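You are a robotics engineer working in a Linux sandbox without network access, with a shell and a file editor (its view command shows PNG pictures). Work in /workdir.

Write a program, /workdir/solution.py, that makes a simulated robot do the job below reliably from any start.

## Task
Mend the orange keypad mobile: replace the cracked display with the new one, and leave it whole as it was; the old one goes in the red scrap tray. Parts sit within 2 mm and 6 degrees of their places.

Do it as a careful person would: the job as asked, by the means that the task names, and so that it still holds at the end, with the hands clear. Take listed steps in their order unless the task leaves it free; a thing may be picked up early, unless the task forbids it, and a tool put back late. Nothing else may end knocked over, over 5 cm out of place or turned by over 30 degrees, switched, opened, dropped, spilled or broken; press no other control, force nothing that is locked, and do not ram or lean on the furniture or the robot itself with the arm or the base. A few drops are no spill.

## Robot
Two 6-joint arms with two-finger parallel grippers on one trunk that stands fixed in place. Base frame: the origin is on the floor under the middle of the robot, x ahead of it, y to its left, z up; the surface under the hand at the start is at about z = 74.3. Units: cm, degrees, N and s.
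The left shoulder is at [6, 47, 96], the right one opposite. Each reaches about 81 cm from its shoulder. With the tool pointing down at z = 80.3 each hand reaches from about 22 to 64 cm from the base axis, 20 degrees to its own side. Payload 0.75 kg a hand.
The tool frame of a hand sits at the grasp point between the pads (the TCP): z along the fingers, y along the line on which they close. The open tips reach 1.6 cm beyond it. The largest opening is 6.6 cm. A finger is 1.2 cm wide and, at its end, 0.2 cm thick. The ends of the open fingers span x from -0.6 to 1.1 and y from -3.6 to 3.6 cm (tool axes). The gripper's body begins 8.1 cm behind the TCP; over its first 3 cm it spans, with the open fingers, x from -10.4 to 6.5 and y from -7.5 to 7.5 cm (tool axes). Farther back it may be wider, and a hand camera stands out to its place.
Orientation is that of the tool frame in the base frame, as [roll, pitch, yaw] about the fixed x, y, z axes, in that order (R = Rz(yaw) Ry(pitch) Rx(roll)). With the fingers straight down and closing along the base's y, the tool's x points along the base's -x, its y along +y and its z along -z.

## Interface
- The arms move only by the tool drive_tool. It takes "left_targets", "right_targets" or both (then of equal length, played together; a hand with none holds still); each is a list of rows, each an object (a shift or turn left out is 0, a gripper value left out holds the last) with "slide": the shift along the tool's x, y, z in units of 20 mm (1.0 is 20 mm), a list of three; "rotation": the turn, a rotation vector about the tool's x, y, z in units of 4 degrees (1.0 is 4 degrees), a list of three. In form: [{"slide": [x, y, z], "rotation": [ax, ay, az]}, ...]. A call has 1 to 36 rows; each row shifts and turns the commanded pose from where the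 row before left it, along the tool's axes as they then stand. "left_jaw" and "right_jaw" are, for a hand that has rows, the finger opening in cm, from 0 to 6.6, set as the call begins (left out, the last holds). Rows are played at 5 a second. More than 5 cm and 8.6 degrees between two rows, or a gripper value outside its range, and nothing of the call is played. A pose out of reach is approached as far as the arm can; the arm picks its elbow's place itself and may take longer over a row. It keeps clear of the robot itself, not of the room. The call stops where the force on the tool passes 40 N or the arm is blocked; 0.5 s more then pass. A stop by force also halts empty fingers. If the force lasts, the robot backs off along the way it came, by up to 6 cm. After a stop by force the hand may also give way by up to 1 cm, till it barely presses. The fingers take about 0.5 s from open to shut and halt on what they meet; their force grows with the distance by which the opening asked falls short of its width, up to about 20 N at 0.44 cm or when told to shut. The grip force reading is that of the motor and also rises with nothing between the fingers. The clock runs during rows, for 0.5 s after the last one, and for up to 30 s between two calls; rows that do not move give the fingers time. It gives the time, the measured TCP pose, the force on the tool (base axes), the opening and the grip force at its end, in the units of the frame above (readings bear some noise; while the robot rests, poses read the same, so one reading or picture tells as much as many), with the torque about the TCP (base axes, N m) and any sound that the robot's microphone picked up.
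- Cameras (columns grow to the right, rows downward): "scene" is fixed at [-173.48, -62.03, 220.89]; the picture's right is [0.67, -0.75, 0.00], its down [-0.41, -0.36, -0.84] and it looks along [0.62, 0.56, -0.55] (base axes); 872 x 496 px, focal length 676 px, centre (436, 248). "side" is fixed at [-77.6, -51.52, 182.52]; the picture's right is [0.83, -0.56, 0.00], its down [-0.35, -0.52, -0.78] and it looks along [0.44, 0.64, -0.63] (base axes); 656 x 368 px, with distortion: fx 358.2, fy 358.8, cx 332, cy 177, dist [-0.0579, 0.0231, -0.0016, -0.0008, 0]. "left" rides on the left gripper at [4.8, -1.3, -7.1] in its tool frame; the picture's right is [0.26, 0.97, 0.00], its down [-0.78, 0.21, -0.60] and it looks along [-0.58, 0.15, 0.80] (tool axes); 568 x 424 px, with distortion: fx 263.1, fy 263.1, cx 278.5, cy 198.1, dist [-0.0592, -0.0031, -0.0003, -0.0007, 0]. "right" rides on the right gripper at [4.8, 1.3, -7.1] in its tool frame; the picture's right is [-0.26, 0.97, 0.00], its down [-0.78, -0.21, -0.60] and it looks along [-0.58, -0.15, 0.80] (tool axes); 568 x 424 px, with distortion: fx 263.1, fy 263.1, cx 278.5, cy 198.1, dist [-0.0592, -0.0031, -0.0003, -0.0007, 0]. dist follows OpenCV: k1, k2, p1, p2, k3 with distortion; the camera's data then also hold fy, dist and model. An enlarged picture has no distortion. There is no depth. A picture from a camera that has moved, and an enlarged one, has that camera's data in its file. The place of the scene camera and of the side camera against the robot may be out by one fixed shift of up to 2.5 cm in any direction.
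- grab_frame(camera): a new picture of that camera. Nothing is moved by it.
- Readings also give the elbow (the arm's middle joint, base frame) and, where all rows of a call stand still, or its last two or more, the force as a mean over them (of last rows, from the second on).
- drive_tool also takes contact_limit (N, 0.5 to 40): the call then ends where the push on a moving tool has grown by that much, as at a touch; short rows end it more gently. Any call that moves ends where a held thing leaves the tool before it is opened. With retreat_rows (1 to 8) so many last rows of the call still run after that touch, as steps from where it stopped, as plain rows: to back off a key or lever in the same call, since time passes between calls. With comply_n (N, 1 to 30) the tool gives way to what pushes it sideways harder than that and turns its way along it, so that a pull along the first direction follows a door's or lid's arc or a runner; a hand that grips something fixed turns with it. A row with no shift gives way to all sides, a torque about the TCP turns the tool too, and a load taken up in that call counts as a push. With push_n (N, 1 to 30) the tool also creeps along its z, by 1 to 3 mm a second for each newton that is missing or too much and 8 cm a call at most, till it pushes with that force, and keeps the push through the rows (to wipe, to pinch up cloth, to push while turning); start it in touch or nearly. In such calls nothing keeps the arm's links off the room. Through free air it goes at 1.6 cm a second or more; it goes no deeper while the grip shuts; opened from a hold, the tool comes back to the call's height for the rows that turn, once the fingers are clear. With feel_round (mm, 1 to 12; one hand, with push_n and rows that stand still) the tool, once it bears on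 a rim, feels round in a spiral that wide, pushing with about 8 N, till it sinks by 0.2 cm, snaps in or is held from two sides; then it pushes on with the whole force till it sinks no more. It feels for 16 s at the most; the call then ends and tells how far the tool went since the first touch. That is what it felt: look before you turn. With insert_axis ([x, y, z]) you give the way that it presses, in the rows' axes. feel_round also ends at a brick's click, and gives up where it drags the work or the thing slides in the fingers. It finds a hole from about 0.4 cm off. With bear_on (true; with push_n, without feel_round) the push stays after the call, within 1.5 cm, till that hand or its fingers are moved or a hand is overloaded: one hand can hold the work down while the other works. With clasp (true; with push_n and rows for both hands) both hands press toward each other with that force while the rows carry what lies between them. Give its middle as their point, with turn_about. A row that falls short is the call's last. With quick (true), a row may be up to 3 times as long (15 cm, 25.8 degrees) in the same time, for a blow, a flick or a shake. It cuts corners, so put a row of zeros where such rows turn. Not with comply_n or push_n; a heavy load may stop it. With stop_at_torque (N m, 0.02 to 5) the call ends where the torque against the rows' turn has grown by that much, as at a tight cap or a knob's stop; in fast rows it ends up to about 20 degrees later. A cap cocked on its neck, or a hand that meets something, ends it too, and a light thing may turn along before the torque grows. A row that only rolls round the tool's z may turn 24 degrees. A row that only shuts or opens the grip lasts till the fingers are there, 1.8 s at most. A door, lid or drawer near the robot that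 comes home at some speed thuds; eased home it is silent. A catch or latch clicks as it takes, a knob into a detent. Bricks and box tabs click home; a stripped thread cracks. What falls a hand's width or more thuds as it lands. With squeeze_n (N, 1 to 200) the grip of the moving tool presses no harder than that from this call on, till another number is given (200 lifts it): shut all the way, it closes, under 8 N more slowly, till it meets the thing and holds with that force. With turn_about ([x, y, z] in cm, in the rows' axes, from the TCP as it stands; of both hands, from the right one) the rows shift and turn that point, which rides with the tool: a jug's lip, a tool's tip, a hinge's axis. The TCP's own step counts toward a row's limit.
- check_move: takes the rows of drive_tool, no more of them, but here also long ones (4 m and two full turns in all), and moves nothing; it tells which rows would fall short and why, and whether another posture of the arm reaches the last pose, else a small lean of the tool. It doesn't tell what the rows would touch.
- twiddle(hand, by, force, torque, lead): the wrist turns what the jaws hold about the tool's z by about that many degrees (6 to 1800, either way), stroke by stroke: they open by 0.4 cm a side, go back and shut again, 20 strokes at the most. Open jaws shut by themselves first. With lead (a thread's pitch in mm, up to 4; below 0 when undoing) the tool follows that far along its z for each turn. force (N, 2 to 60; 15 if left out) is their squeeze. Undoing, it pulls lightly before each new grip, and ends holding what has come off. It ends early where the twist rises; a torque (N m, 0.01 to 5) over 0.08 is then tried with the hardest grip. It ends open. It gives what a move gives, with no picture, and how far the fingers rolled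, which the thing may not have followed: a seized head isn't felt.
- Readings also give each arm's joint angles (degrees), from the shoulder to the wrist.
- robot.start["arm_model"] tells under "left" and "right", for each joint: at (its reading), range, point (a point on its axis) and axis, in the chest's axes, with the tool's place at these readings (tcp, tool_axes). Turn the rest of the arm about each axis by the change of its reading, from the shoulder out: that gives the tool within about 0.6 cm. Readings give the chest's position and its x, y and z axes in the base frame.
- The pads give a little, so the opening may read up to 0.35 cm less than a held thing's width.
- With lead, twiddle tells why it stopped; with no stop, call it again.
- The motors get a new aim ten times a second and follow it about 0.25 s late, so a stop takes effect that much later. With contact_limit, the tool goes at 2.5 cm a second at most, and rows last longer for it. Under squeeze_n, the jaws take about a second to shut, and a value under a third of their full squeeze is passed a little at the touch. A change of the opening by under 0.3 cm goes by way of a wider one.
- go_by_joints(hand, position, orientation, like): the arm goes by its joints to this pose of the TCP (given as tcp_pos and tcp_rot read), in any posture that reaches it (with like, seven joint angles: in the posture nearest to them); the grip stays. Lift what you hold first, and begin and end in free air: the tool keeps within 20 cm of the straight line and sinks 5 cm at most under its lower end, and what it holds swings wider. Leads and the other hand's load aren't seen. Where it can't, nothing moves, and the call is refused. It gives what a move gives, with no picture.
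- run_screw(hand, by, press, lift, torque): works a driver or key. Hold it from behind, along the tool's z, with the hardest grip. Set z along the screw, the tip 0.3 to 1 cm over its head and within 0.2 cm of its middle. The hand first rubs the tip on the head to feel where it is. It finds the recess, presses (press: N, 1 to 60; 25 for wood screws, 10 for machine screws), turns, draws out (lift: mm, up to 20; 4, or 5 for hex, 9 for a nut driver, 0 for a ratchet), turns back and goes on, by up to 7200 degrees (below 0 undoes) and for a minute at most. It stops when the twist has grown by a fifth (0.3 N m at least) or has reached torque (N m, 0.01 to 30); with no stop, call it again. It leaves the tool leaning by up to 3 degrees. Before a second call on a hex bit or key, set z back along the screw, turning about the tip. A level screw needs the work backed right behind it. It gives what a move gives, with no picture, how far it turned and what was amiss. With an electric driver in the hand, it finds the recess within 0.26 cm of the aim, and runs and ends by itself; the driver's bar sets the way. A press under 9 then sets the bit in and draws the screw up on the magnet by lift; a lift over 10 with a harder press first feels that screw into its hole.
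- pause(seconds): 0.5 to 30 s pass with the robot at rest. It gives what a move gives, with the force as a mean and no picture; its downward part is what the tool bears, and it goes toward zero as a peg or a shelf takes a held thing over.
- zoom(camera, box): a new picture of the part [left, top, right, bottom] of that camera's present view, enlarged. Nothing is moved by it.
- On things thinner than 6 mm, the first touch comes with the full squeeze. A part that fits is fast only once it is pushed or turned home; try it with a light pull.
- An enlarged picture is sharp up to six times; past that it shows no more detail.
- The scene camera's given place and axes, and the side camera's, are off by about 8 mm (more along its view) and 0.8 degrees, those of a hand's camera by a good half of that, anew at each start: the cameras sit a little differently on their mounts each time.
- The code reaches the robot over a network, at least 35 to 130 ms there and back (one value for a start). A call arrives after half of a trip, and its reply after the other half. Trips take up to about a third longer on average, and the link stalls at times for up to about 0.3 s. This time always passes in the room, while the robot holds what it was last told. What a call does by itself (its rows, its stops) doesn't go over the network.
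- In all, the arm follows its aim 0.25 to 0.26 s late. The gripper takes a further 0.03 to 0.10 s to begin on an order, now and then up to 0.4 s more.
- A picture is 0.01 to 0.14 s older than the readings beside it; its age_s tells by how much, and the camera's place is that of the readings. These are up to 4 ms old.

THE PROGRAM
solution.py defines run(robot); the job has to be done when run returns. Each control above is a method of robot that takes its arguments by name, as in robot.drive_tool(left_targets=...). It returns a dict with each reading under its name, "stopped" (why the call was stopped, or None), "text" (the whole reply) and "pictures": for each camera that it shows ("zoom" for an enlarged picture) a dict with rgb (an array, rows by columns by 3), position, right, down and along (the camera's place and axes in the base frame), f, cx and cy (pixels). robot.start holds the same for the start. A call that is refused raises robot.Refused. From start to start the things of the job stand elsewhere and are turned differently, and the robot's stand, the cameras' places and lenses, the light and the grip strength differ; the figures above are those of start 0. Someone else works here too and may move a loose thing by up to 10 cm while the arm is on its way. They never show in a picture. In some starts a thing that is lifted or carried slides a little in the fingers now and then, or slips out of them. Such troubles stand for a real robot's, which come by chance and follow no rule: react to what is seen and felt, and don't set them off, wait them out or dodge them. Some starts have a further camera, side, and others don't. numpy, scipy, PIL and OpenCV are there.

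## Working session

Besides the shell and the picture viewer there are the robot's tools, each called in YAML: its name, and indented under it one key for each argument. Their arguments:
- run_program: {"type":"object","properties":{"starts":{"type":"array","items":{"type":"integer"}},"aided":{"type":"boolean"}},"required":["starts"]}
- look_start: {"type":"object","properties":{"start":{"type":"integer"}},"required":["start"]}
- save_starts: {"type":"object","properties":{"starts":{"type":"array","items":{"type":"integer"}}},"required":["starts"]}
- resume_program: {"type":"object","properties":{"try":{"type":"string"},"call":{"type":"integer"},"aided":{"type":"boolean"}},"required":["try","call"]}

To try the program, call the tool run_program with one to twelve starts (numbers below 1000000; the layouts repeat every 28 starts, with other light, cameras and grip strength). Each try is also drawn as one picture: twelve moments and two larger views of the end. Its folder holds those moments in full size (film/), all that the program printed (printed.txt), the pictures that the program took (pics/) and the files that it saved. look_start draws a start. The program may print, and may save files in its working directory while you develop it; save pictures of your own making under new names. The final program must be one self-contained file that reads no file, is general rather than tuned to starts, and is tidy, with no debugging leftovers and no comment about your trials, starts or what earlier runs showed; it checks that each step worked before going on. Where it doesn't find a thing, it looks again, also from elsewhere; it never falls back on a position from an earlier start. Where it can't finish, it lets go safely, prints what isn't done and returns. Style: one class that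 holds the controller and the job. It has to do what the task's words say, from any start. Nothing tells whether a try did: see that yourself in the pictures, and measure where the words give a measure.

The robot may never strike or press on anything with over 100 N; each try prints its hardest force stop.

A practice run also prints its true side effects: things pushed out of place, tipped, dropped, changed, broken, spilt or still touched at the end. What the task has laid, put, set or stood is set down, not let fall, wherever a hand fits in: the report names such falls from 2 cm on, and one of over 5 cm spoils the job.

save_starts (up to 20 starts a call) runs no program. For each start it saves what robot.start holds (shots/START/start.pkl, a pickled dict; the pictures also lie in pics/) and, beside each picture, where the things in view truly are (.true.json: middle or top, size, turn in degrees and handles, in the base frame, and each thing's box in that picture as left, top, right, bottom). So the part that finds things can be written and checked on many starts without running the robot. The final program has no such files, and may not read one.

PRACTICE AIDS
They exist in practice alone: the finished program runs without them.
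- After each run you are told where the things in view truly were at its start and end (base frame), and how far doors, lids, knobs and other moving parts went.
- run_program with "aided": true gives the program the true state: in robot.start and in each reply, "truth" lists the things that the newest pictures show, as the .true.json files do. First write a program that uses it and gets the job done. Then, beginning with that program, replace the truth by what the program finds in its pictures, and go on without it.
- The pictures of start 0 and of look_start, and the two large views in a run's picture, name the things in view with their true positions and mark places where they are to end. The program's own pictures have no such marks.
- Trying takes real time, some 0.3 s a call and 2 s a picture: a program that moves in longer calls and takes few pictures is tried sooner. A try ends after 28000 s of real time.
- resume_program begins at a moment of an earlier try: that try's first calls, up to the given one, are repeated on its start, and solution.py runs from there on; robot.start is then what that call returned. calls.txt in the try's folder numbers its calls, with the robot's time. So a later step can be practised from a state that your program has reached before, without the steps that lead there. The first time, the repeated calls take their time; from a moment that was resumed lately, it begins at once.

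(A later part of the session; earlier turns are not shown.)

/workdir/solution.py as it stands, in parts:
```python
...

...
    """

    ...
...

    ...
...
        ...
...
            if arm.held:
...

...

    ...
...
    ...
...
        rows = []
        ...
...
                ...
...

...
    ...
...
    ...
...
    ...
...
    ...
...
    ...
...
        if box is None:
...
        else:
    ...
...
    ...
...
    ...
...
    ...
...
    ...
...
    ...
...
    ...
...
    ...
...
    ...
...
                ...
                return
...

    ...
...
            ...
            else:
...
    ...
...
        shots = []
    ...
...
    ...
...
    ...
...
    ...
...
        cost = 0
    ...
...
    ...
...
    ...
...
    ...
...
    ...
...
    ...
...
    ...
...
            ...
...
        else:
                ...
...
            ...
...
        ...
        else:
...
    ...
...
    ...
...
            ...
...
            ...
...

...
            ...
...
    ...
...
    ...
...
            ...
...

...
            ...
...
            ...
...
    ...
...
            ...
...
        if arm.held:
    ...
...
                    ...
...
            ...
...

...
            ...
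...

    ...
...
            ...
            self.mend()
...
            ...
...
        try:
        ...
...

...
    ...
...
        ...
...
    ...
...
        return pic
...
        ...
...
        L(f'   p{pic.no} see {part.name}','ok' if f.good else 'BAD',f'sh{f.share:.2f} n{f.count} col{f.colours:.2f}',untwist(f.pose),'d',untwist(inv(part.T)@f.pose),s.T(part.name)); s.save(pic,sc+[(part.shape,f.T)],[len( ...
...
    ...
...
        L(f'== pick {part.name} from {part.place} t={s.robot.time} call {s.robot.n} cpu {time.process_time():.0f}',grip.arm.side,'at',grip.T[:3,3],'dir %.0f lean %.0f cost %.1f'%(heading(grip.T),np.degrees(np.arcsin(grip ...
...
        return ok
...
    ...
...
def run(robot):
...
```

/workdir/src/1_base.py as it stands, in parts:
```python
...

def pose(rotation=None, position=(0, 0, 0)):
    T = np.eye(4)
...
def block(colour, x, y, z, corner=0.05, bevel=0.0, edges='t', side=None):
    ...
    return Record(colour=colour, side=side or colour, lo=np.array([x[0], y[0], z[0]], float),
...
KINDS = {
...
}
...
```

```bash
cd /workdir && ls -la src && cat > src/2_class.py <<'E'


# ---------------------------------------------------------------- the controller and the job

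TABLE = 74.3
LEANS = (15, 20, 10, 25, 30, 0, -15, -25)
CLEARANCE = 0.7
FINGER_ROOM = 1.2
OPEN = 6.6


class Mender:
    """Moves the arms, keeps track of where the things are, and does the repair.

    A step that fails raises RuntimeError; bring() then backs off and tries again from what it sees.
    """

    def __init__(self, robot):
        self.robot = robot
        self.arms = [self.make_arm(side, 4 + 9 * i) for i, side in enumerate(('left', 'right'))]
        self.active = None
        # What the pictures teach: the jig's x, y, z and yaw in the base frame, then for each arm the errors of its
        # six joint readings and a shift.
        self.estimate = np.r_[0, 0, TABLE - MAT, -90, np.zeros(18)]
        self.covariance = np.diag(np.r_[3, 3, 0.6, 6, np.tile([0.4, 0.6, 0.8, 2, 2, 3, 0.2, 0.2, 0.2], 2)] ** 2)
        # A part's place is one of: seat, mat (set down there), loose, hand, tray, lost.
        self.parts = {name: Record(**vars(k), name=name, T=k.seat, place='lost' if name in ('new', 'tray') else 'seat',
                                   spot=None) for name, k in KINDS.items()}
        self.clicks = KINDS['cover'].clicks
        self.mat_seen = np.zeros(MAP.shape[:2], np.uint8)
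        self.clutter = np.full(MAP.shape[:2], np.nan, np.float32)
        self.surroundings = np.full(MAP.shape[:2], MAT, np.float32)
        self.read(robot.start)
        for arm in self.arms:
            arm.aim = arm.reading
            arm.lens = lens_of(robot.start['pictures'][arm.side])
            arm.mount = inv(arm.reading @ TIP) @ arm.lens.given

    def make_arm(self, side, slot):
        model = self.robot.start['arm_model'][side]
        chain = np.array([model['point'][i] for i in (1, 3, 5)] + [model['tcp']])
        arm = Record(side=side, slot=slot, shoulder=chain[0] + self.robot.start['chest position'],
                     links=norm(np.diff(chain, axis=0), axis=1), held=None, fixed_at=None, gain=(1, 1, 1),
                     friction=FRICTION.copy(), bias=np.zeros(6))
        q = inverse(arm, pose(np.array(model['tool_axes']).T, np.add(model['tcp'], arm.shoulder - chain[0])))
        joints = [0, 1, 3, 4, 5, 6]
        zero = (q - np.array(model['at'])[joints]) * [0, 1, 1, 0, 1, 0]
        arm.lowest, arm.highest = np.array(model['range'])[joints].T + zero
        # The arm is kept off the stretched elbow and the stretched wrist.
        arm.lowest[[2, 4]] = 9, 15
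        return arm

    # ---------------------------------------------------------------- readings

    def read(self, reply):
        self.listen(reply)
        for arm in self.arms:
            rotation = Rotation.from_euler('xyz', reply[arm.side + '_tcp_rot'], degrees=True).as_matrix()
            arm.reading = pose(rotation, reply[arm.side + '_tcp_pos'])
            arm.q, arm.opening = inverse(arm, arm.reading), reply[arm.side + '_grip_width']
            if arm.held:
                arm.held.T = self.tip(arm) @ arm.grasp

    def listen(self, reply):
        """Counts the catches of frame and cover that hold: they snap as they take and pop as they let go."""
        for line in reply['text'].splitlines():
            if line.startswith('heard:'):
                self.clicks = max(0, self.clicks + line.count('snap') - line.count('pop'))

    def jig(self, estimate=None):
        x = self.estimate if estimate is None else estimate
        return shift(*x[:3]) @ turn(z=x[3])

    def tip(self, arm, estimate=None):
        x = self.estimate if estimate is None else estimate
        errors = x[arm.slot:arm.slot + 9]
        return inv(self.jig(x)) @ shift(*errors[6:]) @ forward(arm, arm.q + errors[:6]) @ TIP

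    def joints(self, arm, tips):
        errors = self.estimate[arm.slot:arm.slot + 9]
        return inverse(arm, shift(*-errors[6:]) @ self.jig() @ tips @ inv(TIP)) - errors[:6]

    def view(self, arm):
        """The jig's frame as the hand's camera sees it."""
        return inv(self.tip(arm) @ arm.mount)

    # ---------------------------------------------------------------- moving

    def play(self, arm, commands, opening=None):
        """Plays a list of joint commands, and notices a stop or the loss of what the hand holds."""
        rows = []
        for q in commands:
            start, goal = arm.aim, forward(arm, q)
            step = gap(start, goal)
            count = int(max(norm(step[:3]) / 4.5, norm(step[3:]) / 8)) + 1
            for i in range(count):
                aim = between(start, goal, (i + 1) / count)
                step, arm.aim = untwist(inv(arm.aim) @ aim), aim
                rows.append({'slide': (step[:3] / 2).tolist(), 'rotation': (step[3:] / 4).tolist()})
        jaw = {} if opening is None else {arm.side + '_jaw': float(min(opening, OPEN))}
        for i in range(0, len(rows), 36):
            reply = self.robot.drive_tool(**{arm.side + '_targets': rows[i:i + 36]}, **jaw)
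            self.read(reply)
            if 'now the measured' in reply['text']:
                arm.aim = arm.reading
            elif reply['stopped']:
                self.take_aim(arm)
            if arm.held and arm.opening < arm.gripped - 0.5:
                part, arm.held = arm.held, None
                part.place = 'lost'
                raise RuntimeError(f'the {part.title} slipped out of the fingers')
            if reply['stopped']:
                raise RuntimeError(f'the {arm.side} arm was stopped')

    def take_aim(self, arm):
        """Commands the pose where the arm is, after a call that ended at an unknown row."""
        arm.aim = forward(arm, arm.q + sag(arm.q) + arm.bias)
        self.read(self.robot.go_by_joints(
            hand=arm.side, position=arm.aim[:3, 3].tolist(),
            orientation=Rotation.from_matrix(arm.aim[:3, :3]).as_euler('xyz', degrees=True).tolist()))

    def glide(self, arm, goals, step=1.5, opening=None, touching=False):
        """Moves the fingertips on straight lines, each joint led by as much as its friction holds it back."""
        tips = [self.tip(arm)]
        for goal in goals:
            start = tips[-1]
            way = gap(start, goal)
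            count = int(max(norm(way[:3]) / step, norm(way[3:]) / 7)) + 1
            tips += [between(start, goal, (i + 1) / count) for i in range(count)]
        path = np.vstack([arm.q, self.joints(arm, np.array(tips[1:]))])
        beyond = np.maximum(np.maximum(arm.lowest + 1 - path, path - arm.highest + 1), 0)
        if (beyond > beyond[0]).any() or np.abs(np.diff(path, axis=0)).max() > 45:
            raise RuntimeError(f'a move is out of the {arm.side} arm\'s reach')
        senses = np.clip(np.diff(path, axis=0) / 0.08, -1, 1)
        commands = [q + sag(q) + arm.bias + arm.friction * sense for q, sense in zip(path[1:], senses)]
        if len(commands) > 1:
            commands.insert(0, commands[0] - path[1] + path[0])
        self.play(arm, commands, opening)
        if not touching:
            miss = np.clip(path[-1] - arm.q, -0.4, 0.4) * (np.abs(senses[-1]) == 1)
            arm.bias += 0.12 * miss
            arm.friction = np.clip(arm.friction + 0.12 * miss * senses[-1], 0.3 * FRICTION, 2.5 * FRICTION)

    def settle(self, arm, goal, tolerance=0.1, tries=3, **options):
        for _ in range(tries):
            self.glide(arm, [goal], 0.5, **options)
            miss = gap(self.tip(arm), goal)
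            if norm(miss[:2]) < tolerance and abs(miss[2]) < 1.5 * tolerance and abs(miss[5]) < 0.6:
                break

    def relax(self, arm, opening=None, rows=3):
        """Holds still with no joint straining, so that the fingers can open or shut without pushing."""
        self.play(arm, [arm.q + sag(arm.q) + arm.bias] * rows, opening)

    def bear_down(self, arm, degrees):
        """Presses straight down from a touch, by about 10 N for each degree, with the shoulder alone."""
        q = arm.q + sag(arm.q) + arm.bias
        for d in degrees:
            command = q + [0, arm.friction[1] + d, 0.3 * d, 0, 0, 0]
            self.play(arm, [np.minimum(command, arm.highest - 0.2)] * 2)

    def rise(self, arm, by, step=0.5):
        self.glide(arm, [shift(z=by) @ self.tip(arm)], step, touching=True)

    def travel(self, arm, goal, opening=OPEN):
        """Takes the empty hand to a pose, high over everything and with the other hand out of the way."""
        if self.active not in (None, arm):
            self.retire(self.active)
        self.active = arm
        start = self.tip(arm)
        swing = self.joints(arm, goal) - arm.q
        way, stops = gap(start, goal), []
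        if norm(way[:2]) > 2.5 or norm(way[3:]) > 12:
            height = 4.5 if abs(swing[5]) < 60 else 7.0
            ends = [shift(z=max(height - T[2, 3], 0)) @ T for T in (start, goal)]
            count = int(abs(swing[5]) / 60) + 1
            stops = [ends[0]]
            for share in np.arange(1, count) / count:
                halfway = self.tip(Record(**{**vars(arm), 'q': arm.q + swing * share}))
                stops.append(pose(halfway[:3, :3], between(*ends, share)[:3, 3]))
            stops.append(ends[1])
        self.glide(arm, stops + [goal], 2.5, opening)

    def retire(self, arm):
        """Takes a hand up and to its own side."""
        start = self.tip(arm)
        side = np.sign(arm.shoulder[1])
        rest = inv(self.jig()) @ shift(30, 35 * side, 96) @ hand_pose(180 + 45 * side, 0)
        up = shift(z=max(8 - start[2, 3], 0)) @ start
        swing = self.joints(arm, rest) - arm.q
        halfway = self.tip(Record(**{**vars(arm), 'q': arm.q + swing / 2}))
        self.glide(arm, [up, pose(halfway[:3, :3], (up + rest)[:3, 3] / 2), rest], 3.5)
        self.active = None

    # ---------------------------------------------------------------- looking

    def photograph(self, arm, box=None):
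        if box is None:
            reply, camera = self.robot.grab_frame(camera=arm.side), arm.side
        else:
            reply, camera = self.robot.zoom(camera=arm.side, box=[int(v) for v in box]), 'zoom'
        self.listen(reply)
        pic = picture(reply['pictures'][camera], arm.gain)
        pic.hidden, arm.gain = finger_mask(pic, arm.mount, arm.opening), pic.gain
        return pic

    def close_up(self, arm, part, margin=0.3, also=()):
        pad = (margin, margin, 0)
        points = np.vstack([apply(part.T, box_corners(part.shape.low - pad, part.shape.high + pad)), *also])
        uv, size = project(arm.lens, apply(self.view(arm), points)), arm.lens.size
        lo, hi = np.clip(uv.min(0) - 14, 0, size), np.clip(uv.max(0) + 14, 0, size)
        half = np.clip(max((hi - lo) / size), 0.25, 1) * size / 2
        middle = np.clip((lo + hi) / 2, half, size - half)
        return self.photograph(arm, np.r_[middle - half, middle + half])

    def known(self, but=None):
        return [part for part in self.parts.values() if part.place != 'lost' and part is not but]

    def scene(self, view, but=None):
        return [(JIG, view)] + [(part.shape, view @ part.T) for part in self.known(but)]

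    def fix(self, arm, pic, span=0.3, guess=None):
        """Measures where the camera is against the jig and the parts in the phone, and corrects the estimate."""
        if arm.fixed_at is not None:
            way = gap(arm.fixed_at, self.tip(arm))
            way = norm(way[:3]) + norm(way[3:]) / 3
            drifting = np.arange(arm.slot + 3, arm.slot + 9)
            self.covariance[drifting, drifting] += np.repeat([0.03, 0.012], 3) ** 2 * (way + 0.3) * (1 + way / 15)
        arm.fixed_at = self.tip(arm)
        moving = [0] + [i + 1 for i, part in enumerate(self.known()) if part.place == 'seat']
        fits = []
        for dz in (0,) if span < 1 else (0, -0.7, 0.7, -1.4, 1.4):
            start = (self.view(arm) if guess is None else guess) @ shift(z=dz)
            start = search(pic, self.scene(start), moving, start, span, (0,) if span < 1 else (-6, -3, 0, 3, 6))
            sigma = (0.4, 0.4, 0.4, 1.5, 1.5, 1.5) if span < 1 else (1, 1, 1, 4, 4, 3)
            fits.append(refine(pic, self.scene(start), moving, start, sigma, (6, 4, 3, 2)))
        fit = max(fits, key=lambda f: f.count)
        if fit.count < 50 or fit.share < 0.5:
            return False

        def error(x):
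            return untwist(inv(self.tip(arm, x) @ arm.mount @ fit.T))

        x, noise = self.estimate, fit.covariance + np.diag(np.repeat([0.008, 0.04], 3) ** 2)
        for _ in range(2):
            residual = error(x)
            H = np.stack([(error(x + 1e-3 * d) - residual) * 1e3 for d in np.eye(len(x))], 1)
            gain = self.covariance @ H.T @ inv(H @ self.covariance @ H.T + noise)
            x = self.estimate + gain @ (-residual - H @ (self.estimate - x))
        self.estimate, self.covariance = x, self.covariance - gain @ H @ self.covariance
        arm.fixed_at = self.tip(arm)
        if arm.held:
            arm.held.T = arm.fixed_at @ arm.grasp
        return True

    def measure(self, arm, pic, part, starts, sigma, span=0.0, turns=(0,)):
        """The best fit of a part to the picture from the starting poses given; later ones only if needed."""
        view, best = self.view(arm), None
        others = self.scene(view, but=part)
        k = len(others)
        for start in starts:
            T = view @ start
            if span:
                T = search(pic, others + [(part.shape, T)], [k], T, span, turns)
            fit = refine(pic, others + [(part.shape, T)], [k], T, sigma, (8, 5, 3, 2))
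            fit.pose, fit.colours = inv(view) @ fit.T, agreement(pic, others + [(part.shape, fit.T)], k)
            fit.score = fit.share * min(1, fit.count / 20) + 0.5 * fit.colours
            fit.good = fit.share > 0.45 and fit.count >= 10 and fit.colours > 0.12
            if best is None or fit.score > best.score + 0.02:
                best = fit
            if best.good and best.share > 0.8:
                break
        return best

    def measure_loose(self, arm, pic, part, guess, span):
        """Fits a part that lies flat on the mat, or else at any slope."""
        turns = (0, -4, 4, -8, 8)
        flat = self.measure(arm, pic, part, [levelled(guess, MAT)], (0.5, 0.5, 0.15, 0.8, 0.8, 5), span, turns)
        if flat.good and flat.share > 0.8 or part.name == 'tray':
            return flat
        starts = [guess] + [levelled(guess, max(guess[2, 3], MAT + 0.4)) @ turn(x, y)
                            for x, y in ((0, 12), (0, -12), (12, 0), (-12, 0))]
        free = self.measure(arm, pic, part, starts, (0.5, 0.5, 0.6, 8, 8, 6), span, turns)
        return free if free.score > flat.score + 0.08 else flat

    def measure_held(self, arm, pic=None):
        """Finds how the part sits in the fingers, in which it may have slid or swung."""
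        part, tip = arm.held, self.tip(arm)
        pic = pic or self.close_up(arm, part)
        starts = [tip @ turn(y=angle) @ arm.grasp for angle in (0, 5, -5, 11, -11)]
        sigma = (0.15, 0.05, 0.1, 1, 3, 1) if part.grip.turn == 0 else (0.05, 0.15, 0.1, 3, 1, 1)
        fit = self.measure(arm, pic, part, starts[:1], sigma)
        if fit.share < 0.7:
            wider = self.measure(arm, pic, part, starts, sigma, span=0.5)
            fit = wider if wider.score > fit.score + 0.05 else fit
        if fit.good:
            arm.grasp, part.T = inv(tip) @ fit.pose, fit.pose

    def overview(self, arm):
        """A whole picture, used to correct the arm's estimate and the map of the mat."""
        pic = self.photograph(arm)
        self.fix(arm, pic, 0.6)
        self.map_mat(arm, pic)
        return pic

    def map_mat(self, arm, pic):
        """Notes which cells show bare mat, and takes all beyond the mat to rise at 45 degrees."""
        view = self.view(arm)
        X = apply(view, MAP + (0, 0, MAT))
        uv = project(pic, X)
        seen = in_view(pic, uv) & (X[..., 2] > 0.6 * norm(X, axis=-1)) & (unit(X) @ view[:3, 2] < -0.55)
        rgb = sample(cv2.GaussianBlur(pic.rgb, (0, 0), 0.7), uv)
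        blue, brightness = bluish(rgb), rgb.sum(-1)
        groove = brightness < 0.84 * cv2.morphologyEx(brightness, cv2.MORPH_CLOSE, np.ones((5, 5)))
        covered = np.zeros(seen.shape, np.uint8)
        _, _, member, solid = cast(self.scene(view), X[seen])
        covered[seen] = (member > 0) | (solid > 0)
        self.mat_seen |= cv2.erode(np.uint8(seen & blue), np.ones((3, 3)))
        seen &= (grown(covered, 0.6) == 0) & (cv2.erode(np.uint8(seen), np.ones((5, 5))) > 0)
        clutter = np.float32(grown(np.uint8(seen & groove), 0.25) | ~blue)[seen]
        before = self.clutter[seen]
        self.clutter[seen] = np.where(np.isnan(before), clutter, (before + clutter) / 2)
        count, labels, stats, _ = cv2.connectedComponentsWithStats(self.mat_seen)
        if count > 1:
            large = np.flatnonzero(stats[1:, cv2.CC_STAT_AREA] * CELL ** 2 > 30) + 1
            off_mat = np.ones(labels.shape, np.uint8)
            if len(large):
                cv2.fillConvexPoly(off_mat, cv2.convexHull(cv2.findNonZero(np.uint8(np.isin(labels, large)))), 0)
            self.surroundings = MAT + np.minimum(cv2.distanceTransform(off_mat, cv2.DIST_L2, 3) * CELL, 12)

    def look_at(self, target, distance, arms=None):
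        """Puts a hand's camera at this distance from a point, looking down on it between the open fingers."""
        options = []
        for arm in arms or self.arms:
            for direction in range(0, 360, 45):
                for lean in (15, 30, 0, -15):
                    hand = hand_pose(direction, lean)
                    line = -hand[:3, :3] @ arm.mount[:3, 3]
                    tip = shift(*(target - unit(line) * (distance - norm(line)))) @ hand
                    cost = (self.strain(arm, tip[None])[0] + np.degrees(np.arccos(-unit(line)[2])) / 8
                            + abs(self.joints(arm, tip)[5] - arm.q[5]) / 150 + (direction % 180 > 0)
                            + (arm is not self.active) + abs(lean - 15) / 15)
                    if np.isfinite(cost) and (self.depth(self.heights(), tip, HAND_BODY) < -1 and tip[2, 3] > 3):
                        options.append((cost, arm, tip))
        if not options:
            return None
        _, arm, tip = min(options, key=lambda option: option[0])
        self.travel(arm, tip)
        return arm

    def spot(self, arm, pic, part):
        """Looks for a lost thing in a whole picture, and makes sure of it in an enlarged one."""
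        view, ground = self.view(arm), self.heights(surroundings=False)
        reach = norm(part.shape.high[:2])
        highest, lowest = grown(ground, reach), -grown(-ground, reach)
        if part.name != 'tray':
            highest = np.maximum(highest, MAT + 0.6)
        levels = [(z, (lowest < z + 0.7) & (highest > z - 0.35)) for z in np.arange(MAT, highest.max() + 0.3, 0.6)]
        before = part.T
        for guess in sightings(pic, view, self.scene(view), part, levels[:1] if part.name == 'tray' else levels):
            part.T = guess
            close = self.close_up(arm, part, 1.5)
            guesses = [guess] + [guess @ turn(z=180)] * (part.symmetry == 360)
            fit = max((self.measure_loose(arm, close, part, T, 0.9) for T in guesses), key=lambda f: f.score)
            if fit.good:
                twins = [fit.pose @ turn(z=angle) for angle in range(0, 360, part.symmetry)]
                part.T, part.place = min(twins, key=lambda T: norm(gap(before, T)[3:])), 'loose'
                return True
        part.T = before
        return False

    def find(self, part):
        """Looks for a lost thing where it last was, and then all over the mat."""
        last = np.r_[part.T[:2, 3], MAT]
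        places = sorted(self.survey_places(), key=lambda place: norm(place - last))
        for target, distance in [(last, 22), (last, 30)] + [(place, d) for d in (26, 20) for place in places]:
            arm = self.look_at(target, distance)
            if arm and self.spot(arm, self.overview(arm), part):
                return
        raise RuntimeError(f'the {part.title} is nowhere to be seen')

    @staticmethod
    def survey_places():
        return [np.array([x, y, MAT]) for x, y in ((-8, 6), (-8, -13), (4, -13), (18, -11), (18, 4), (4, 7))]

    def find_phone(self):
        """Finds the mat in the first pictures and the phone on it, and sets both hands' cameras by the phone."""
        table = np.stack(np.meshgrid(np.arange(15, 75.0), np.arange(-50, 50.0), [TABLE]), -1)[:, :, 0]
        votes = np.zeros(table.shape[:2])
        for shot in self.robot.start['pictures'].values():
            pic = picture(shot)
            X = apply(inv(pic.given), table)
            uv = project(pic, X)
            votes += in_view(pic, uv) * (X[..., 2] > 0.5 * norm(X, axis=-1)) * bluish(sample(pic.rgb, uv))
        self.estimate[:2] = table[votes > 0, :2].mean(0) if votes.any() else table.mean((0, 1))[:2]
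        for arm in self.arms:
            self.retire(arm)
        for arm in self.arms:
            for target in [(0, 0, MAT), (0, -8, MAT), (-10, 0, MAT), (10, 0, MAT), (0, 8, MAT), (0, -16, MAT)]:
                if self.look_at(np.array(target), 28, [arm]) and self.calibrate(arm) and self.first_fix(arm):
                    break
            else:
                raise RuntimeError(f'the {arm.side} camera does not find the phone')
            if self.look_at(np.zeros(3), 18, [arm]):
                self.fix(arm, self.photograph(arm), 1.2)

    def calibrate(self, arm):
        """Measures where the camera sits against the fingertips, from their outline at two openings."""
        shots = []
        corners = project(arm.lens, apply(inv(arm.mount), finger_edges(OPEN)[0]))
        box = np.r_[np.maximum(corners.min(0) - 30, 0), np.minimum(corners.max(0) + 30, arm.lens.size)]
        for opening in (2.5, OPEN):
            self.relax(arm, opening)
            shots.append((self.photograph(arm, box), arm.opening))
        mount, share = fit_mount(arm.mount, shots)
        if share > 0.5:
            arm.mount = mount
        return share > 0.5

    def first_fix(self, arm):
        pic, view, cover = self.photograph(arm), self.view(arm), self.parts['cover']
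        bare_mat = [(shape([block('mat', (-90, 90), (-90, 90), (MAT - 1, MAT))], 90), view)]
        for found in sightings(pic, view, bare_mat, cover, [(cover.seat[2, 3], True)]):
            guesses = [found @ turn(z=angle) @ inv(cover.seat) for angle in (0, 180)]
            guess = max(guesses, key=lambda T: self.trial_fit(pic, view @ T))
            before = self.estimate.copy()
            if all(other.fixed_at is None for other in self.arms):
                jig = self.jig() @ guess
                self.estimate[[0, 1, 3]] = *jig[:2, 3], heading(jig)
            if self.fix(arm, pic, 1.2, view @ guess):
                return True
            self.estimate, arm.fixed_at = before, None
        return False

    def trial_fit(self, pic, view):
        """How many edges of the closed phone and its jig can be matched, starting from this view."""
        scene = [(JIG, view), (COVER, view @ KINDS['cover'].seat)]
        start = search(pic, scene, [0, 1], view, 1.2, (-6, -3, 0, 3, 6))
        return refine(pic, moved(scene, [0, 1], start @ inv(view)), [0, 1], start, (1, 1, 1.5, 4, 4, 3), (6, 4, 2)).count

    def survey(self):
        """Maps the mat and finds the tray and the new display."""
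        for target in self.survey_places()[::-1]:
            arm = self.look_at(target, 27)
            if arm:
                pic = self.photograph(arm)
                self.fix(arm, pic, 0.9)
                for part in (self.parts['tray'], self.parts['new']):
                    if part.place == 'lost':
                        self.spot(arm, pic, part)
                self.map_mat(arm, pic)

    # ---------------------------------------------------------------- planning

    def heights(self, but=None, extra=(), surroundings=True):
        heights = height_map([(JIG, np.eye(4))] + [(part.shape, part.T) for part in self.known(but)] + list(extra))
        return np.maximum(heights, self.surroundings) if surroundings else heights

    @staticmethod
    def depth(heights, poses, points):
        """How deep the points, at each of the poses, dip into the height map; below 0 they are clear by that much."""
        points = apply(poses, points)
        return (heights[cells(points)] - points[..., 2]).max(-1)

    def strain(self, arm, tips):
        """For each fingertip pose, a cost that grows toward the end of the arm's reach and is infinite beyond."""
        cost = 0
        for rise in (0, 3.5):
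            q = self.joints(arm, shift(z=rise) @ tips)
            room = np.minimum(q - arm.lowest, arm.highest - q).min(-1)
            cost = np.maximum(cost, np.where(room < 3.8, np.inf, np.maximum(8 - room, 0) * 0.3))
        return cost

    def grips(self, part, in_phone):
        """The ways of holding a part: arm, fingertip pose in the part's frame, width and a cost."""
        for arm in self.arms:
            for x, y, angle, width, fits_phone in part.grips:
                for direction in (angle, angle + 180):
                    for lean in LEANS:
                        if in_phone and not (fits_phone and lean >= 10):
                            continue
                        T = shift(x, y, part.low + 0.5 * abs(np.sin(np.radians(lean)))) @ hand_pose(direction, lean)
                        cost = abs(lean - 15) / 12 + np.hypot(x - part.grips[0][0], y) * 0.6 + 2 * (not fits_phone)
                        yield Record(arm=arm, T=T, width=width, turn=angle, cost=cost)

    def cost(self, grip, poses, heights, in_phone):
        """What it costs to hold a part like this at each of its poses, for reach and for room round the hand."""
        tips = poses @ grip.T
        body = self.depth(heights, tips, HAND_BODY)
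        cost = self.strain(grip.arm, tips) + np.where(body > -0.7, np.inf, np.maximum(body + 2.5, 0))
        if not in_phone:
            fingers = finger_points(min(grip.width + FINGER_ROOM, OPEN))
            dip = self.depth(heights, tips, fingers)
            cost += np.where(dip > 0.6, np.inf, 12 * np.maximum(dip, 0))
            ends = apply(tips, fingers[:12])
            over_clutter = np.nan_to_num(self.clutter[cells(ends)], nan=0.5) * (ends[..., 2] < MAT + 0.9)
            cost += 3 * over_clutter.mean(-1)
        return cost

    def takes(self, part, heights, in_phone):
        """The grips with which a part can be taken from where it is, cheapest first."""
        seated = part.place == 'seat'
        grips = list(self.grips(part, in_phone or seated))
        for grip in grips:
            grip.cost += self.cost(grip, part.T[None], heights, seated)[0] + 0.7 * (grip.arm is not self.active)
        return sorted((grip for grip in grips if np.isfinite(grip.cost)), key=lambda grip: grip.cost)

    def free_spots(self, part, heights):
        """Poses in which a part would lie on bare mat with room round it, and what each costs."""
        taken = np.uint8((heights > MAT + 0.05) | ~(self.clutter < 0.3))
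        poses, costs = [], []
        for angle, extra in ((0, 0), (90, 2.5), (-90, 2.5)):
            half = np.abs(rotation_by((0, 0, angle)) @ part.shape.high)[:2] + 0.35
            free = cv2.dilate(taken, np.ones(2 * (half[::-1] / CELL).round().astype(int) + 1), borderValue=1) == 0
            places = MAP[::3, ::3][free[::3, ::3]]
            spots = np.tile(shift(z=MAT) @ turn(z=angle), (len(places), 1, 1))
            spots[:, :2, 3] = places[:, :2]
            poses.append(spots)
            costs.append(extra + 0.12 * norm(places[:, :2] - part.T[:2, 3], axis=1))
        return np.vstack(poses), np.concatenate(costs)

    def goals(self, part, place, heights):
        if place == 'seat':
            return part.seat[None], np.zeros(1)
        if place == 'mat':
            return self.free_spots(part, heights)
        offsets = [(x, y, angle) for x in (0, -0.8, 0.8, -1.6, 1.6) for y in (0, -0.4, 0.4) for angle in (0, 90, 180, 270)]
        poses = [self.parts['tray'].T @ shift(x, y, TRAY_FLOOR) @ turn(z=angle) for x, y, angle in offsets]
        return np.array(poses), np.array([0.6 * np.hypot(x, y) for x, y, _ in offsets])

    def best_move(self, part, grips, place, poses, costs, heights):
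        best = None
        for grip in grips:
            if not len(poses) or best and best.cost <= grip.cost + costs.min():
                break
            roll = np.abs(self.joints(grip.arm, poses @ grip.T)[:, 5] - self.joints(grip.arm, part.T @ grip.T)[5])
            total = grip.cost + costs + self.cost(grip, poses, heights, place == 'seat')
            total += np.where(roll > 135, np.inf, roll / 60)
            if total.min() < (best.cost if best else np.inf):
                best = Record(grip=grip, goal=poses[total.argmin()], place=place, cost=total.min())
        return best

    def plan(self, part, place, reserved=()):
        """The next move that brings a part to its place: straight there, or to a spot from which it can go on."""
        heights = grown(self.heights(part, reserved), 0.35)
        move = self.best_move(part, self.takes(part, heights, place == 'seat'), place,
                              *self.goals(part, place, heights), heights)
        if place == 'mat' or move and move.cost < 9:
            return move
        spots, costs = self.free_spots(part, heights)
        onward = np.full(len(spots), np.inf)
        for grip in self.grips(part, in_phone=True):
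            poses, extra = self.goals(part, place, heights)
            there = self.cost(grip, poses, heights, place == 'seat') + extra
            if len(spots) and np.isfinite(there.min()):
                roll = self.joints(grip.arm, spots @ grip.T)[:, 5] - self.joints(grip.arm, poses[there.argmin()] @ grip.T)[5]
                total = grip.cost + there.min() + self.cost(grip, spots, heights, False)
                onward = np.minimum(onward, np.where(np.abs(roll) > 120, np.inf, total))
        usable = np.isfinite(onward)
        relay = self.best_move(part, self.takes(part, heights, False), 'mat', spots[usable],
                               (costs + onward)[usable], heights)
        return relay if relay and (not move or relay.cost + 3 < move.cost) else move

    def reservations(self, part):
        """Room on the mat that has to stay free: for the displays on their way, and for larger parts still to come."""
        reserved = []

        def keep(other, T, margin):
            lo, hi = other.shape.low - margin, other.shape.high + margin
            reserved.append((shape([block('mat', (lo[0], hi[0]), (lo[1], hi[1]), (0, 0.9))], 90), T))

        new, tray = self.parts['new'], self.parts['tray']
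        if new.place in ('loose', 'mat') and part is not new:
            keep(new, new.T, 1.3)
        if part.name not in STACK:
            return reserved
        for other, place in ((self.parts['old'], 'tray'), (new, 'seat')):
            if other.place not in (place, 'lost') and tray.place != 'lost':
                move = self.plan(other, place)
                if move and move.place == 'mat':
                    keep(other, move.goal, 1.3)
                    break
        for other in (self.parts[name] for name in STACK[STACK.index(part.name) + 1:]):
            if other.place == 'seat' and other.shape.high[0] > part.shape.high[0]:
                move = self.plan(other, 'mat', reserved)
                if move:
                    keep(other, move.goal, 1.0)
        return reserved

    # ---------------------------------------------------------------- handling parts

    def pick(self, part, grip):
        """Takes a part and lifts it. Returns False, with nothing touched, if it lies other than was planned for."""
        arm, seated, opening = grip.arm, part.place == 'seat', grip.width + FINGER_ROOM
        self.travel(arm, shift(z=2 if seated else 3.2) @ part.T @ grip.T, opening)
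        if seated:
            pic = self.close_up(arm, part, 0.5, self.landmarks(part))
            if not self.fix(arm, pic) and not self.fix(arm, self.photograph(arm), 1.2):
                raise RuntimeError('the phone does not look as it should')
        else:
            self.overview(arm)
            fit = self.measure_loose(arm, self.close_up(arm, part, 1.0), part, part.T, 0.8)
            if not fit.good:
                part.place = 'lost'
                raise RuntimeError(f'the {part.title} is not where it was')
            change, part.T = gap(part.T, fit.pose), fit.pose
            if norm(change[:3]) > 0.6 or norm(change[3:]) > 7:
                return False
        goal = part.T @ grip.T
        self.settle(arm, shift(z=0.9) @ goal, 0.25, 2)
        self.settle(arm, goal, touching=True)
        self.relax(arm, 0, 5)
        if abs(arm.opening - grip.width + 0.08) > 0.25:
            self.relax(arm, opening)
            part.place = part.place if seated else 'lost'
            raise RuntimeError(f'the fingers missed the {part.title}')
        arm.held, arm.gripped, arm.grasp = part, arm.opening, inv(self.tip(arm)) @ part.T
        part.place, part.grip = 'hand', grip
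        for _ in range(4):
            self.rise(arm, 1.1, 0.3)
            if self.tip(arm)[2, 3] > goal[2, 3] + 0.7:
                break
        else:
            raise RuntimeError(f'the {part.title} does not come free')
        if part.clicks:
            self.clicks = min(self.clicks, part.clicks - 1)
        self.measure_held(arm)
        return True

    @staticmethod
    def landmarks(part):
        """Points on the jig's rim that a picture of a part's seat should take in."""
        return [(part.seat[0, 3] + x, y, 0) for x in (-3, 3) for y in (-3.8, 3.8)]

    def carry(self, arm, goal):
        """Carries the held part to above a pose, as low as what lies on the way allows."""
        part = arm.held
        lo, hi = part.shape.low, part.shape.high
        foot = np.array([(x, y, 0) for x in np.linspace(lo[0], hi[0], 14) for y in np.linspace(lo[1], hi[1], 7)])
        hand = apply(inv(arm.grasp), np.vstack([finger_points(arm.opening), HAND_BODY]))
        heights = grown(self.heights(part), 0.7)
        # The phone's pins stand over its shell, and what the map does not explain may be a rib of the mat.
        heights[heights > 0.8] = np.maximum(heights[heights > 0.8], 1.3)
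        heights = np.maximum(heights, MAT + 0.8)
        way = gap(part.T, goal)
        count = int(max(norm(way[:2]), norm(way[3:]) / 6)) + 2
        poses = np.array([between(part.T, goal, share) for share in np.linspace(0, 1, count)])
        z = poses[:, 2, 3] + self.depth(heights, poses, np.vstack([foot, hand])) + CLEARANCE
        poses[:, 2, 3] = [z[max(i - 1, 0):i + 2].max() for i in range(count)]
        self.glide(arm, poses @ inv(arm.grasp), 1.3)

    def let_go(self, arm, place):
        part, arm.held = arm.held, None
        part.place = place
        self.relax(arm, arm.gripped + 1.0, 4)
        self.rise(arm, 2)

    def set_down(self, arm, goal, place):
        """Lowers the held part onto the mat or the tray's floor, lets go and checks that it lies there."""
        part = arm.held
        self.measure_held(arm)
        self.settle(arm, shift(z=0.6) @ goal @ inv(arm.grasp), 0.25, 2, touching=True)
        for depth in (0.15, 0.4):
            self.glide(arm, [shift(z=-depth) @ goal @ inv(arm.grasp)], 0.3, touching=True)
            if part.T[2, 3] < goal[2, 3] + 0.12:
                break
        self.let_go(arm, place)
        fit = self.measure(arm, self.close_up(arm, part, 0.8), part, [part.T, goal], (0.4, 0.4, 0.2, 2, 2, 4), 0.5, (0, -4, 4))
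        if not fit.good:
            part.place = 'lost'
            raise RuntimeError(f'the {part.title} does not lie where it was set down')
        part.T = fit.pose

    def put_on_mat(self, arm, goal):
        """Sets the held part down at the goal, or at another spot if that is no longer free."""
        part = arm.held
        for _ in range(3):
            if goal is not None:
                self.carry(arm, goal)
                self.overview(arm)
            heights = grown(self.heights(part), 0.35)
            spots, costs = self.free_spots(part, heights)
            if goal is not None and any(norm(gap(spot, goal)[:2]) < 0.8 for spot in spots):
                return self.set_down(arm, goal, 'mat')
            grip = Record(**{**vars(part.grip), 'T': inv(arm.grasp)})
            move = self.best_move(part, [grip], 'mat', spots, costs, heights)
            if move is None:
                break
            goal = move.goal
        raise RuntimeError(f'there is no room on the mat for the {part.title}')

    def put_in_tray(self, arm, goal):
        part, tray = arm.held, self.parts['tray']
        self.carry(arm, shift(z=0.01) @ goal)
        self.glide(arm, [shift(z=tray.T[2, 3] + tray.shape.high[2] + 1 - part.T[2, 3]) @ self.tip(arm)])
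        pic = self.photograph(arm)
        self.fix(arm, pic, 0.6)
        fit = self.measure_loose(arm, pic, tray, tray.T, 1.2)
        if not fit.good:
            tray.place = 'lost'
            raise RuntimeError('the tray is not where it was')
        goal, tray.T = fit.pose @ inv(tray.T) @ goal, fit.pose
        self.settle(arm, shift(z=part.T[2, 3] - goal[2, 3]) @ goal @ inv(arm.grasp), 0.25, 2)
        self.set_down(arm, goal, 'tray')

    def misfit(self, part, T=None):
        """How far a part is off its seat: sideways at its worst corner, and the heights of middle and top corner."""
        corners = box_corners(part.shape.low, part.shape.high * (1, 1, 0)) * (1, 1, 0)
        error = apply(inv(part.seat) @ (part.T if T is None else T), corners) - corners
        return Record(side=norm(error[:, :2], axis=1).max(), height=error[:, 2].mean(), top=error[:, 2].max())

    def sight_seat(self, arm):
        pic = self.close_up(arm, arm.held, 0.3, self.landmarks(arm.held))
        if not self.fix(arm, pic):
            self.fix(arm, self.photograph(arm), 0.6)
        self.measure_held(arm, pic)

    def insert(self, arm):
        """Lowers the held part into its seat; where it lands on the rim, lifts it, looks again and tries anew."""
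        part = arm.held
        self.carry(arm, part.seat)
        self.sight_seat(arm)
        for attempt in range(10):
            angle = np.radians(137 * attempt)
            aside = 0.08 * (attempt > 1) * np.array([np.cos(angle), np.sin(angle)])
            self.settle(arm, shift(*aside, part.rim + 0.3) @ part.seat @ inv(arm.grasp), 0.09, 4)
            stalled = 0
            while stalled < 3 and self.misfit(part).height > 0.1:
                height = self.misfit(part).height
                lower = shift(*aside * (height > part.rim - 0.2), max(height - 0.3, -0.1))
                self.glide(arm, [lower @ part.seat @ inv(arm.grasp)], 0.2, touching=True)
                stalled += self.misfit(part).height > height - 0.06
            if self.misfit(part).height < part.rim - 0.15:
                self.bear_down(arm, [0.3])
            self.sight_seat(arm)
            miss = self.misfit(part)
            if miss.side < 0.22 and miss.height < min(0.2, part.rim - 0.1) or part.clicks and self.clicks >= part.clicks:
                self.let_go(arm, 'seat')
                return self.check_seated(arm, part)
            self.relax(arm)
            self.rise(arm, part.rim + 0.4 - miss.height, 0.3)
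        raise RuntimeError(f'the {part.title} does not go into its seat')

    def check_seated(self, arm, part):
        part.place = 'loose'
        pic = self.close_up(arm, part, 0.5, self.landmarks(part))
        self.fix(arm, pic)
        fit = self.measure(arm, pic, part, [part.seat, part.T], (0.2, 0.2, 0.12, 2, 2, 3))
        if not fit.good:
            part.place = 'lost'
            raise RuntimeError(f'the {part.title} is not to be seen in its seat')
        miss = self.misfit(part, fit.pose)
        if miss.side > 0.2 or miss.height > 0.22:
            part.T = fit.pose
            raise RuntimeError(f'the {part.title} does not sit in its seat')
        part.T, part.place = part.seat, 'seat'

    def click_home(self, part):
        """Presses frame or cover with the shut fingertips until its catches hold. Returns whether they do."""
        top = part.seat[2, 3] + (part.shape.high[2] if part.name == 'cover' else 1.15)
        heights = grown(self.heights(), 0.35)
        for x in (0, 0, 2.4, 0):
            if self.clicks >= part.clicks:
                break
            point = shift(x, 0, top)
            grips = [Record(arm=arm, T=hand_pose(direction, lean), cost=abs(lean - 15) / 12 + (arm is not self.active))
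                     for arm in self.arms for direction in (0, 180) for lean in LEANS[:5]]
            grip = min(grips, key=lambda g: g.cost + self.cost(g, point[None], heights, True)[0])
            arm = grip.arm
            self.travel(arm, shift(z=2) @ point @ grip.T)
            self.fix(arm, self.photograph(arm))
            self.settle(arm, shift(z=0.7) @ point @ grip.T, opening=0)
            self.glide(arm, [shift(z=0.15) @ point @ grip.T], 0.2, touching=True)
            self.bear_down(arm, (0.3, 0.8, 1.5, 2.2))
            self.rise(arm, 1.5, 0.3)
        return self.clicks >= part.clicks

    def back_off(self):
        """After a failed step: sets down what the hand still holds, and takes the hand up."""
        arm = self.active
        if arm is None:
            return
        if arm.held:
            try:
                self.put_on_mat(arm, None)
            except RuntimeError as trouble:
                print(f'Backing off: {trouble}.')
        if arm.held:
            for _ in range(12):
                height = self.tip(arm)[2, 3]
                self.rise(arm, -0.5)
                if self.tip(arm)[2, 3] > height - 0.15:
                    break
            self.let_go(arm, 'lost')
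        self.rise(arm, max(3.5 - self.tip(arm)[2, 3], 0.5))

    # ---------------------------------------------------------------- the job

    def bring(self, name, place):
        part, tray = self.parts[name], self.parts['tray']
        for _ in range(14):
            if part.place == place:
                return
            try:
                for thing in [part] + [tray] * (place == 'tray'):
                    if thing.place == 'lost':
                        self.find(thing)
                move = self.plan(part, place, self.reservations(part)) or self.plan(part, place)
                if move is None:
                    part.place = part.place if part.place == 'seat' else 'lost'
                    raise RuntimeError(f'there is no way to move the {part.title}')
                if not self.pick(part, move.grip):
                    continue
                if move.place == 'seat':
                    self.insert(move.grip.arm)
                elif move.place == 'tray':
                    self.put_in_tray(move.grip.arm, move.goal)
                else:
                    self.put_on_mat(move.grip.arm, move.goal)
            except RuntimeError as trouble:
                print(f'Trying again: {trouble}.')
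                self.back_off()
        if part.place != place:
            raise RuntimeError(f'the {part.title} could not be brought to the {place}')

    def close(self, name):
        """Seats frame or cover and presses it till it clicks; if it will not, takes it off and seats it anew."""
        part = self.parts[name]
        for _ in range(3):
            self.bring(name, 'seat')
            if self.click_home(part):
                return
            self.bring(name, 'mat')
        raise RuntimeError(f'the {part.title} does not click home')

    def mend(self):
        self.find_phone()
        self.survey()
        for part in (self.parts['tray'], self.parts['new']):
            if part.place == 'lost':
                self.find(part)
        for name in STACK:
            self.bring(name, 'mat')
        self.bring('old', 'tray')
        self.bring('new', 'seat')
        for name in STACK[::-1]:
            if self.parts[name].clicks:
                self.close(name)
            else:
                self.bring(name, 'seat')

    def work(self):
        try:
            self.mend()
            print('The new display is in, the phone is closed and the cracked display lies in the tray.')
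        except (RuntimeError, self.robot.Refused) as trouble:
            wanted = {name: 'tray' if name == 'old' else 'seat' for name in STACK + ['old', 'new']}
            left = [self.parts[name].title for name, place in wanted.items() if self.parts[name].place != place]
            print(f'Not finished: {trouble}. Not in place: {", ".join(left) or "nothing"}.')
        try:
            self.back_off()
            if self.active:
                self.retire(self.active)
        except (RuntimeError, self.robot.Refused) as trouble:
            print(f'The hand could not be taken clear: {trouble}.')


def run(robot):
    Mender(robot).work()
E
cat > src/dev.py <<'E'


# ================= development wrapper
import pickle,time,builtins,traceback
np.set_printoptions(precision=2,suppress=True,linewidth=220)
def L(*a):
    with open('log.txt','a') as f: builtins.print(*a,file=f)
def print(*a): builtins.print(*a); L('PRINT',*a)
WORDS=(('cover','back cover'),('frame','middle frame'),('board','main board'),('battery','battery'),('speaker','speaker'),('camera','camera module'),('old','cracked'),('new','new display'),('shell','front shell'),('tray','scrap tray'))
class Spy:
    def __init__(s,r): s.r=r; s.start=r.start; s.Refused=r.Refused; s.n=0; s.last=r.start; s.time=0; s.truth=r.start.get('truth'); s.shot=None
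    def __getattr__(s,name):
        f=getattr(s.r,name)
        def call(**k):
            s.n+=1; r=f(**k); s.time=r.get('time',s.time)
            if name in ('grab_frame','zoom'): s.shot=list(r['pictures'].values())[0]; s.truth=r.get('truth')
            else: s.last=r
            extra=[l[:250] for l in r['text'].split('\n') if l.startswith(('heard','stopped','row')) ]
            if r.get('stopped') or extra: L('  !',s.time,r.get('stopped'),extra)
            return r
        return call
def overlay(pic,scene,moving,text):
    im=np.clip(pic.rgb,0,255).astype(np.uint8).copy()
    for c in cv2.findContours(pic.hidden,cv2.RETR_LIST,cv2.CHAIN_APPROX_SIMPLE)[0]: cv2.polylines(im,[c],True,(120,120,0))
    e=visible_edges(pic,scene,moving)
    if len(e.X):
        r,found,_=edge_offsets(pic,e,2)
        for uv,g in zip(e.uv,found&(abs(r)<1)): cv2.circle(im,tuple(int(v) for v in uv.round()),1,(0,255,0) if g else (255,0,255),-1)
    cv2.putText(im,text,(3,14),0,.5,(255,255,0)); return im
class Dev(Mender):
    def __init__(s,robot):
        s.nv=0; s.moves=[]; s.origin=None; super().__init__(Spy(robot))
        t=s.true().get('shell'); s.origin=t and t['centre']
    def true(s):
        tr=s.robot.truth; out={}
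        for t in (tr.get('things',[]) if isinstance(tr,dict) else tr or []):
            for key,word in WORDS:
                if 'centre' in t and word in t['name']: out[key]=t
        return out
    def T(s,name):
        t=s.true().get(name); o=s.origin
        if not t or not o: return ''
        return f"TRUE {o[1]-t['centre'][1]:.1f},{t['centre'][0]-o[0]:.1f} z{t['foot_top_z'][0]-76.3:.1f}..{t['foot_top_z'][1]-76.3:.1f} y{t['yaw']+90:.0f} t{t.get('tilt')}"
    def state(s): return dict(estimate=s.estimate,covariance=s.covariance,arms=[{k:(v.name if k=='held' and v else v) for k,v in vars(a).items()} for a in s.arms],active=s.active and s.active.side,
        parts={n:dict(T=p.T,place=p.place,**({'grip':{**vars(p.grip),'arm':p.grip.arm.side}} if hasattr(p,'grip') else {})) for n,p in s.parts.items()},clutter=s.clutter.astype('f2'),mat_seen=s.mat_seen,surroundings=s.surroundings.astype('f2'),clicks=s.clicks)
    def photograph(s,arm,box=None):
        pic=super().photograph(arm,box); s.nv+=1; pic.no=s.nv; shot=dict(s.robot.shot); shot['rgb']=cv2.imencode('.png',shot['rgb'])[1]
        import zlib; open(f'p{s.nv:03d}.pkl','wb').write(zlib.compress(pickle.dumps(dict(shot=shot,side=arm.side,state=s.state(),truth=s.true(),origin=s.origin)),1))
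        return pic
    def save(s,pic,scene,moving,tag): cv2.imwrite(f'v{pic.no:03d}{tag}.jpg',overlay(pic,scene,moving,f'{pic.no} {tag}')[:,:,::-1])
    def fix(s,arm,pic,span=.3,guess=None):
        before=s.tip(arm); ok=super().fix(arm,pic,span,guess); sc=s.scene(s.view(arm)); mv=[0]+[i+1 for i,p in enumerate(s.known()) if p.place=='seat']
        e=visible_edges(pic,sc,mv); n=0
        if len(e.X): r,f,_=edge_offsets(pic,e,2); n=int((f&(abs(r)<1)).sum())
        L(f'   p{pic.no} fix',arm.side[0],'ok' if ok else 'FAILED',f'{n}/{len(e.X)} jump',gap(before,s.tip(arm)),'tip',s.tip(arm)[:3,3]); s.save(pic,sc,mv,'fix'); return ok
    def measure(s,arm,pic,part,*a,**k):
        f=super().measure(arm,pic,part,*a,**k); sc=s.scene(s.view(arm),but=part)
        L(f'   p{pic.no} see {part.name}','ok' if f.good else 'BAD',f'sh{f.share:.2f} n{f.count} col{f.colours:.2f}',untwist(f.pose),'d',untwist(inv(part.T)@f.pose),s.T(part.name)); s.save(pic,sc+[(part.shape,f.T)],[len(sc)],part.name); return f
    def calibrate(s,arm):
        m=arm.mount; ok=super().calibrate(arm); L('mount',arm.side,ok,arm.mount[:3,3]-m[:3,3]); return ok
    def glide(s,arm,goals,step=1.5,opening=None,touching=False):
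        q0=arm.q; super().glide(arm,goals,step,opening,touching); e=gap(goals[-1],s.tip(arm))
        s.moves.append((arm.side,step,touching,q0,s.joints(arm,goals[-1]),arm.q,inverse(arm,arm.aim),e))
        if s.verbose and arm.held: L('      ->',untwist(inv(arm.held.seat)@arm.held.T),'aim',untwist(inv(arm.held.seat)@goals[-1]@arm.grasp)[:3],'F',s.robot.last[arm.side+'_force'])
    verbose=False
    def insert(s,arm):
        L('  insert',s.robot.time); s.verbose=True
        try: return super().insert(arm)
        finally: s.verbose=False
    def pick(s,part,grip):
        L(f'== pick {part.name} from {part.place} t={s.robot.time} call {s.robot.n} cpu {time.process_time():.0f}',grip.arm.side,'at',grip.T[:3,3],'dir %.0f lean %.0f cost %.1f'%(heading(grip.T),np.degrees(np.arcsin(grip.T[2,0])),grip.cost))
        ok=super().pick(part,grip); a=grip.arm
        if ok: L('  held w',a.opening,'grasp off',untwist(grip.T@a.grasp),'clicks',s.clicks)
        return ok
    def carry(s,arm,goal): L('  carry to',untwist(goal)); super().carry(arm,goal)
    def let_go(s,arm,place): L('  let go',untwist(arm.held.T),'F',s.robot.last[arm.side+'_force']); super().let_go(arm,place)
    def bear_down(s,arm,d): super().bear_down(arm,d); L('  bear',d,'tip',s.tip(arm)[:3,3],'F',s.robot.last[arm.side+'_force'],'clicks',s.clicks)
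    def dump(s):
        for a in s.arms: L(a.side,'friction',a.friction,'bias',a.bias)
        L('END t',s.robot.time,'calls',s.robot.n,'pics',s.nv,'cpu %.0f'%time.process_time(),'jig',s.estimate[:4]); pickle.dump((s.moves,s.state()),open('moves.pkl','wb'))
def run(robot):
    S=Dev(robot)
    try: S.work()
    except Exception: print(traceback.format_exc())
    finally: S.dump()
E
cat > build.sh <<'E'
# sh build.sh [final | extra.py]
if [ "$1" = final ]; then cat src/1_base.py src/2_class.py > solution.py; else cat src/1_base.py src/2_class.py src/dev.py $1 > solution.py; fi
python3 -m py_compile solution.py
E
cat > src/x_survey.py <<'E'
def mend(s):
    s.find_phone(); s.survey()
    for n in ('tray','new'): L(n,s.parts[n].place,untwist(s.parts[n].T))
Dev.mend=mend
E
sh build.sh src/x_survey.py
```

```text
total 40
drwxr-xr-x 2 agent agent  4096 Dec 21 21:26 .
drwxr-xr-x 8 agent agent  4096 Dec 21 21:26 ..
-rw-r--r-- 1 agent agent 30757 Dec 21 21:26 1_base.py
```

run_program:
  starts: [0]
  aided: true

```text
start 0: the program ran to its end; ended at 116 s after 40 calls; force stops 0; side effects: none; picture: runs/023_start0/film.png
truly, at the start (base frame, cm): new display middle [51.1, -11.9, 75.1], turned -89.0 degrees; front shell middle [45.0, 4.0, 76.9], turned -90.0 degrees; grey middle frame middle [45.0, 4.0, 77.3], turned -90.0 degrees; orange back cover middle [45.0, 4.0, 78.2], turned -90.0 degrees; red scrap tray top [38.8, -16.1, 74.7], turned 89.0 degrees; red scrap tray middle [38.8, -16.1, 75.5], turned 89.0 degrees; white spray pump middle [28.5, -34.3, 78.7], turned -90.0 degrees; yellow cloth middle [46.0, -37.5, 75.5]; phone repair leaflet middle [71.2, -4.8, 87.3], turned -91.0 degrees
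truly, at the end (base frame, cm): new display middle [51.1, -11.9, 75.1], turned -89.0 degrees; front shell middle [45.0, 4.0, 76.9], turned -90.0 degrees; grey middle frame middle [45.0, 4.0, 77.3], turned -90.0 degrees; orange back cover middle [45.0, 4.0, 78.2], turned -90.0 degrees; red scrap tray top [38.8, -16.1, 74.7], turned 89.0 degrees; white spray pump middle [28.5, -34.3, 78.7], turned -90.0 degrees; yellow cloth middle [46.0, -37.5, 75.5]; red scrap tray middle [38.8, -16.1, 75.5], turned 89.0 degrees
The new display is in, the phone is closed and the cracked display lies in the tray.
```

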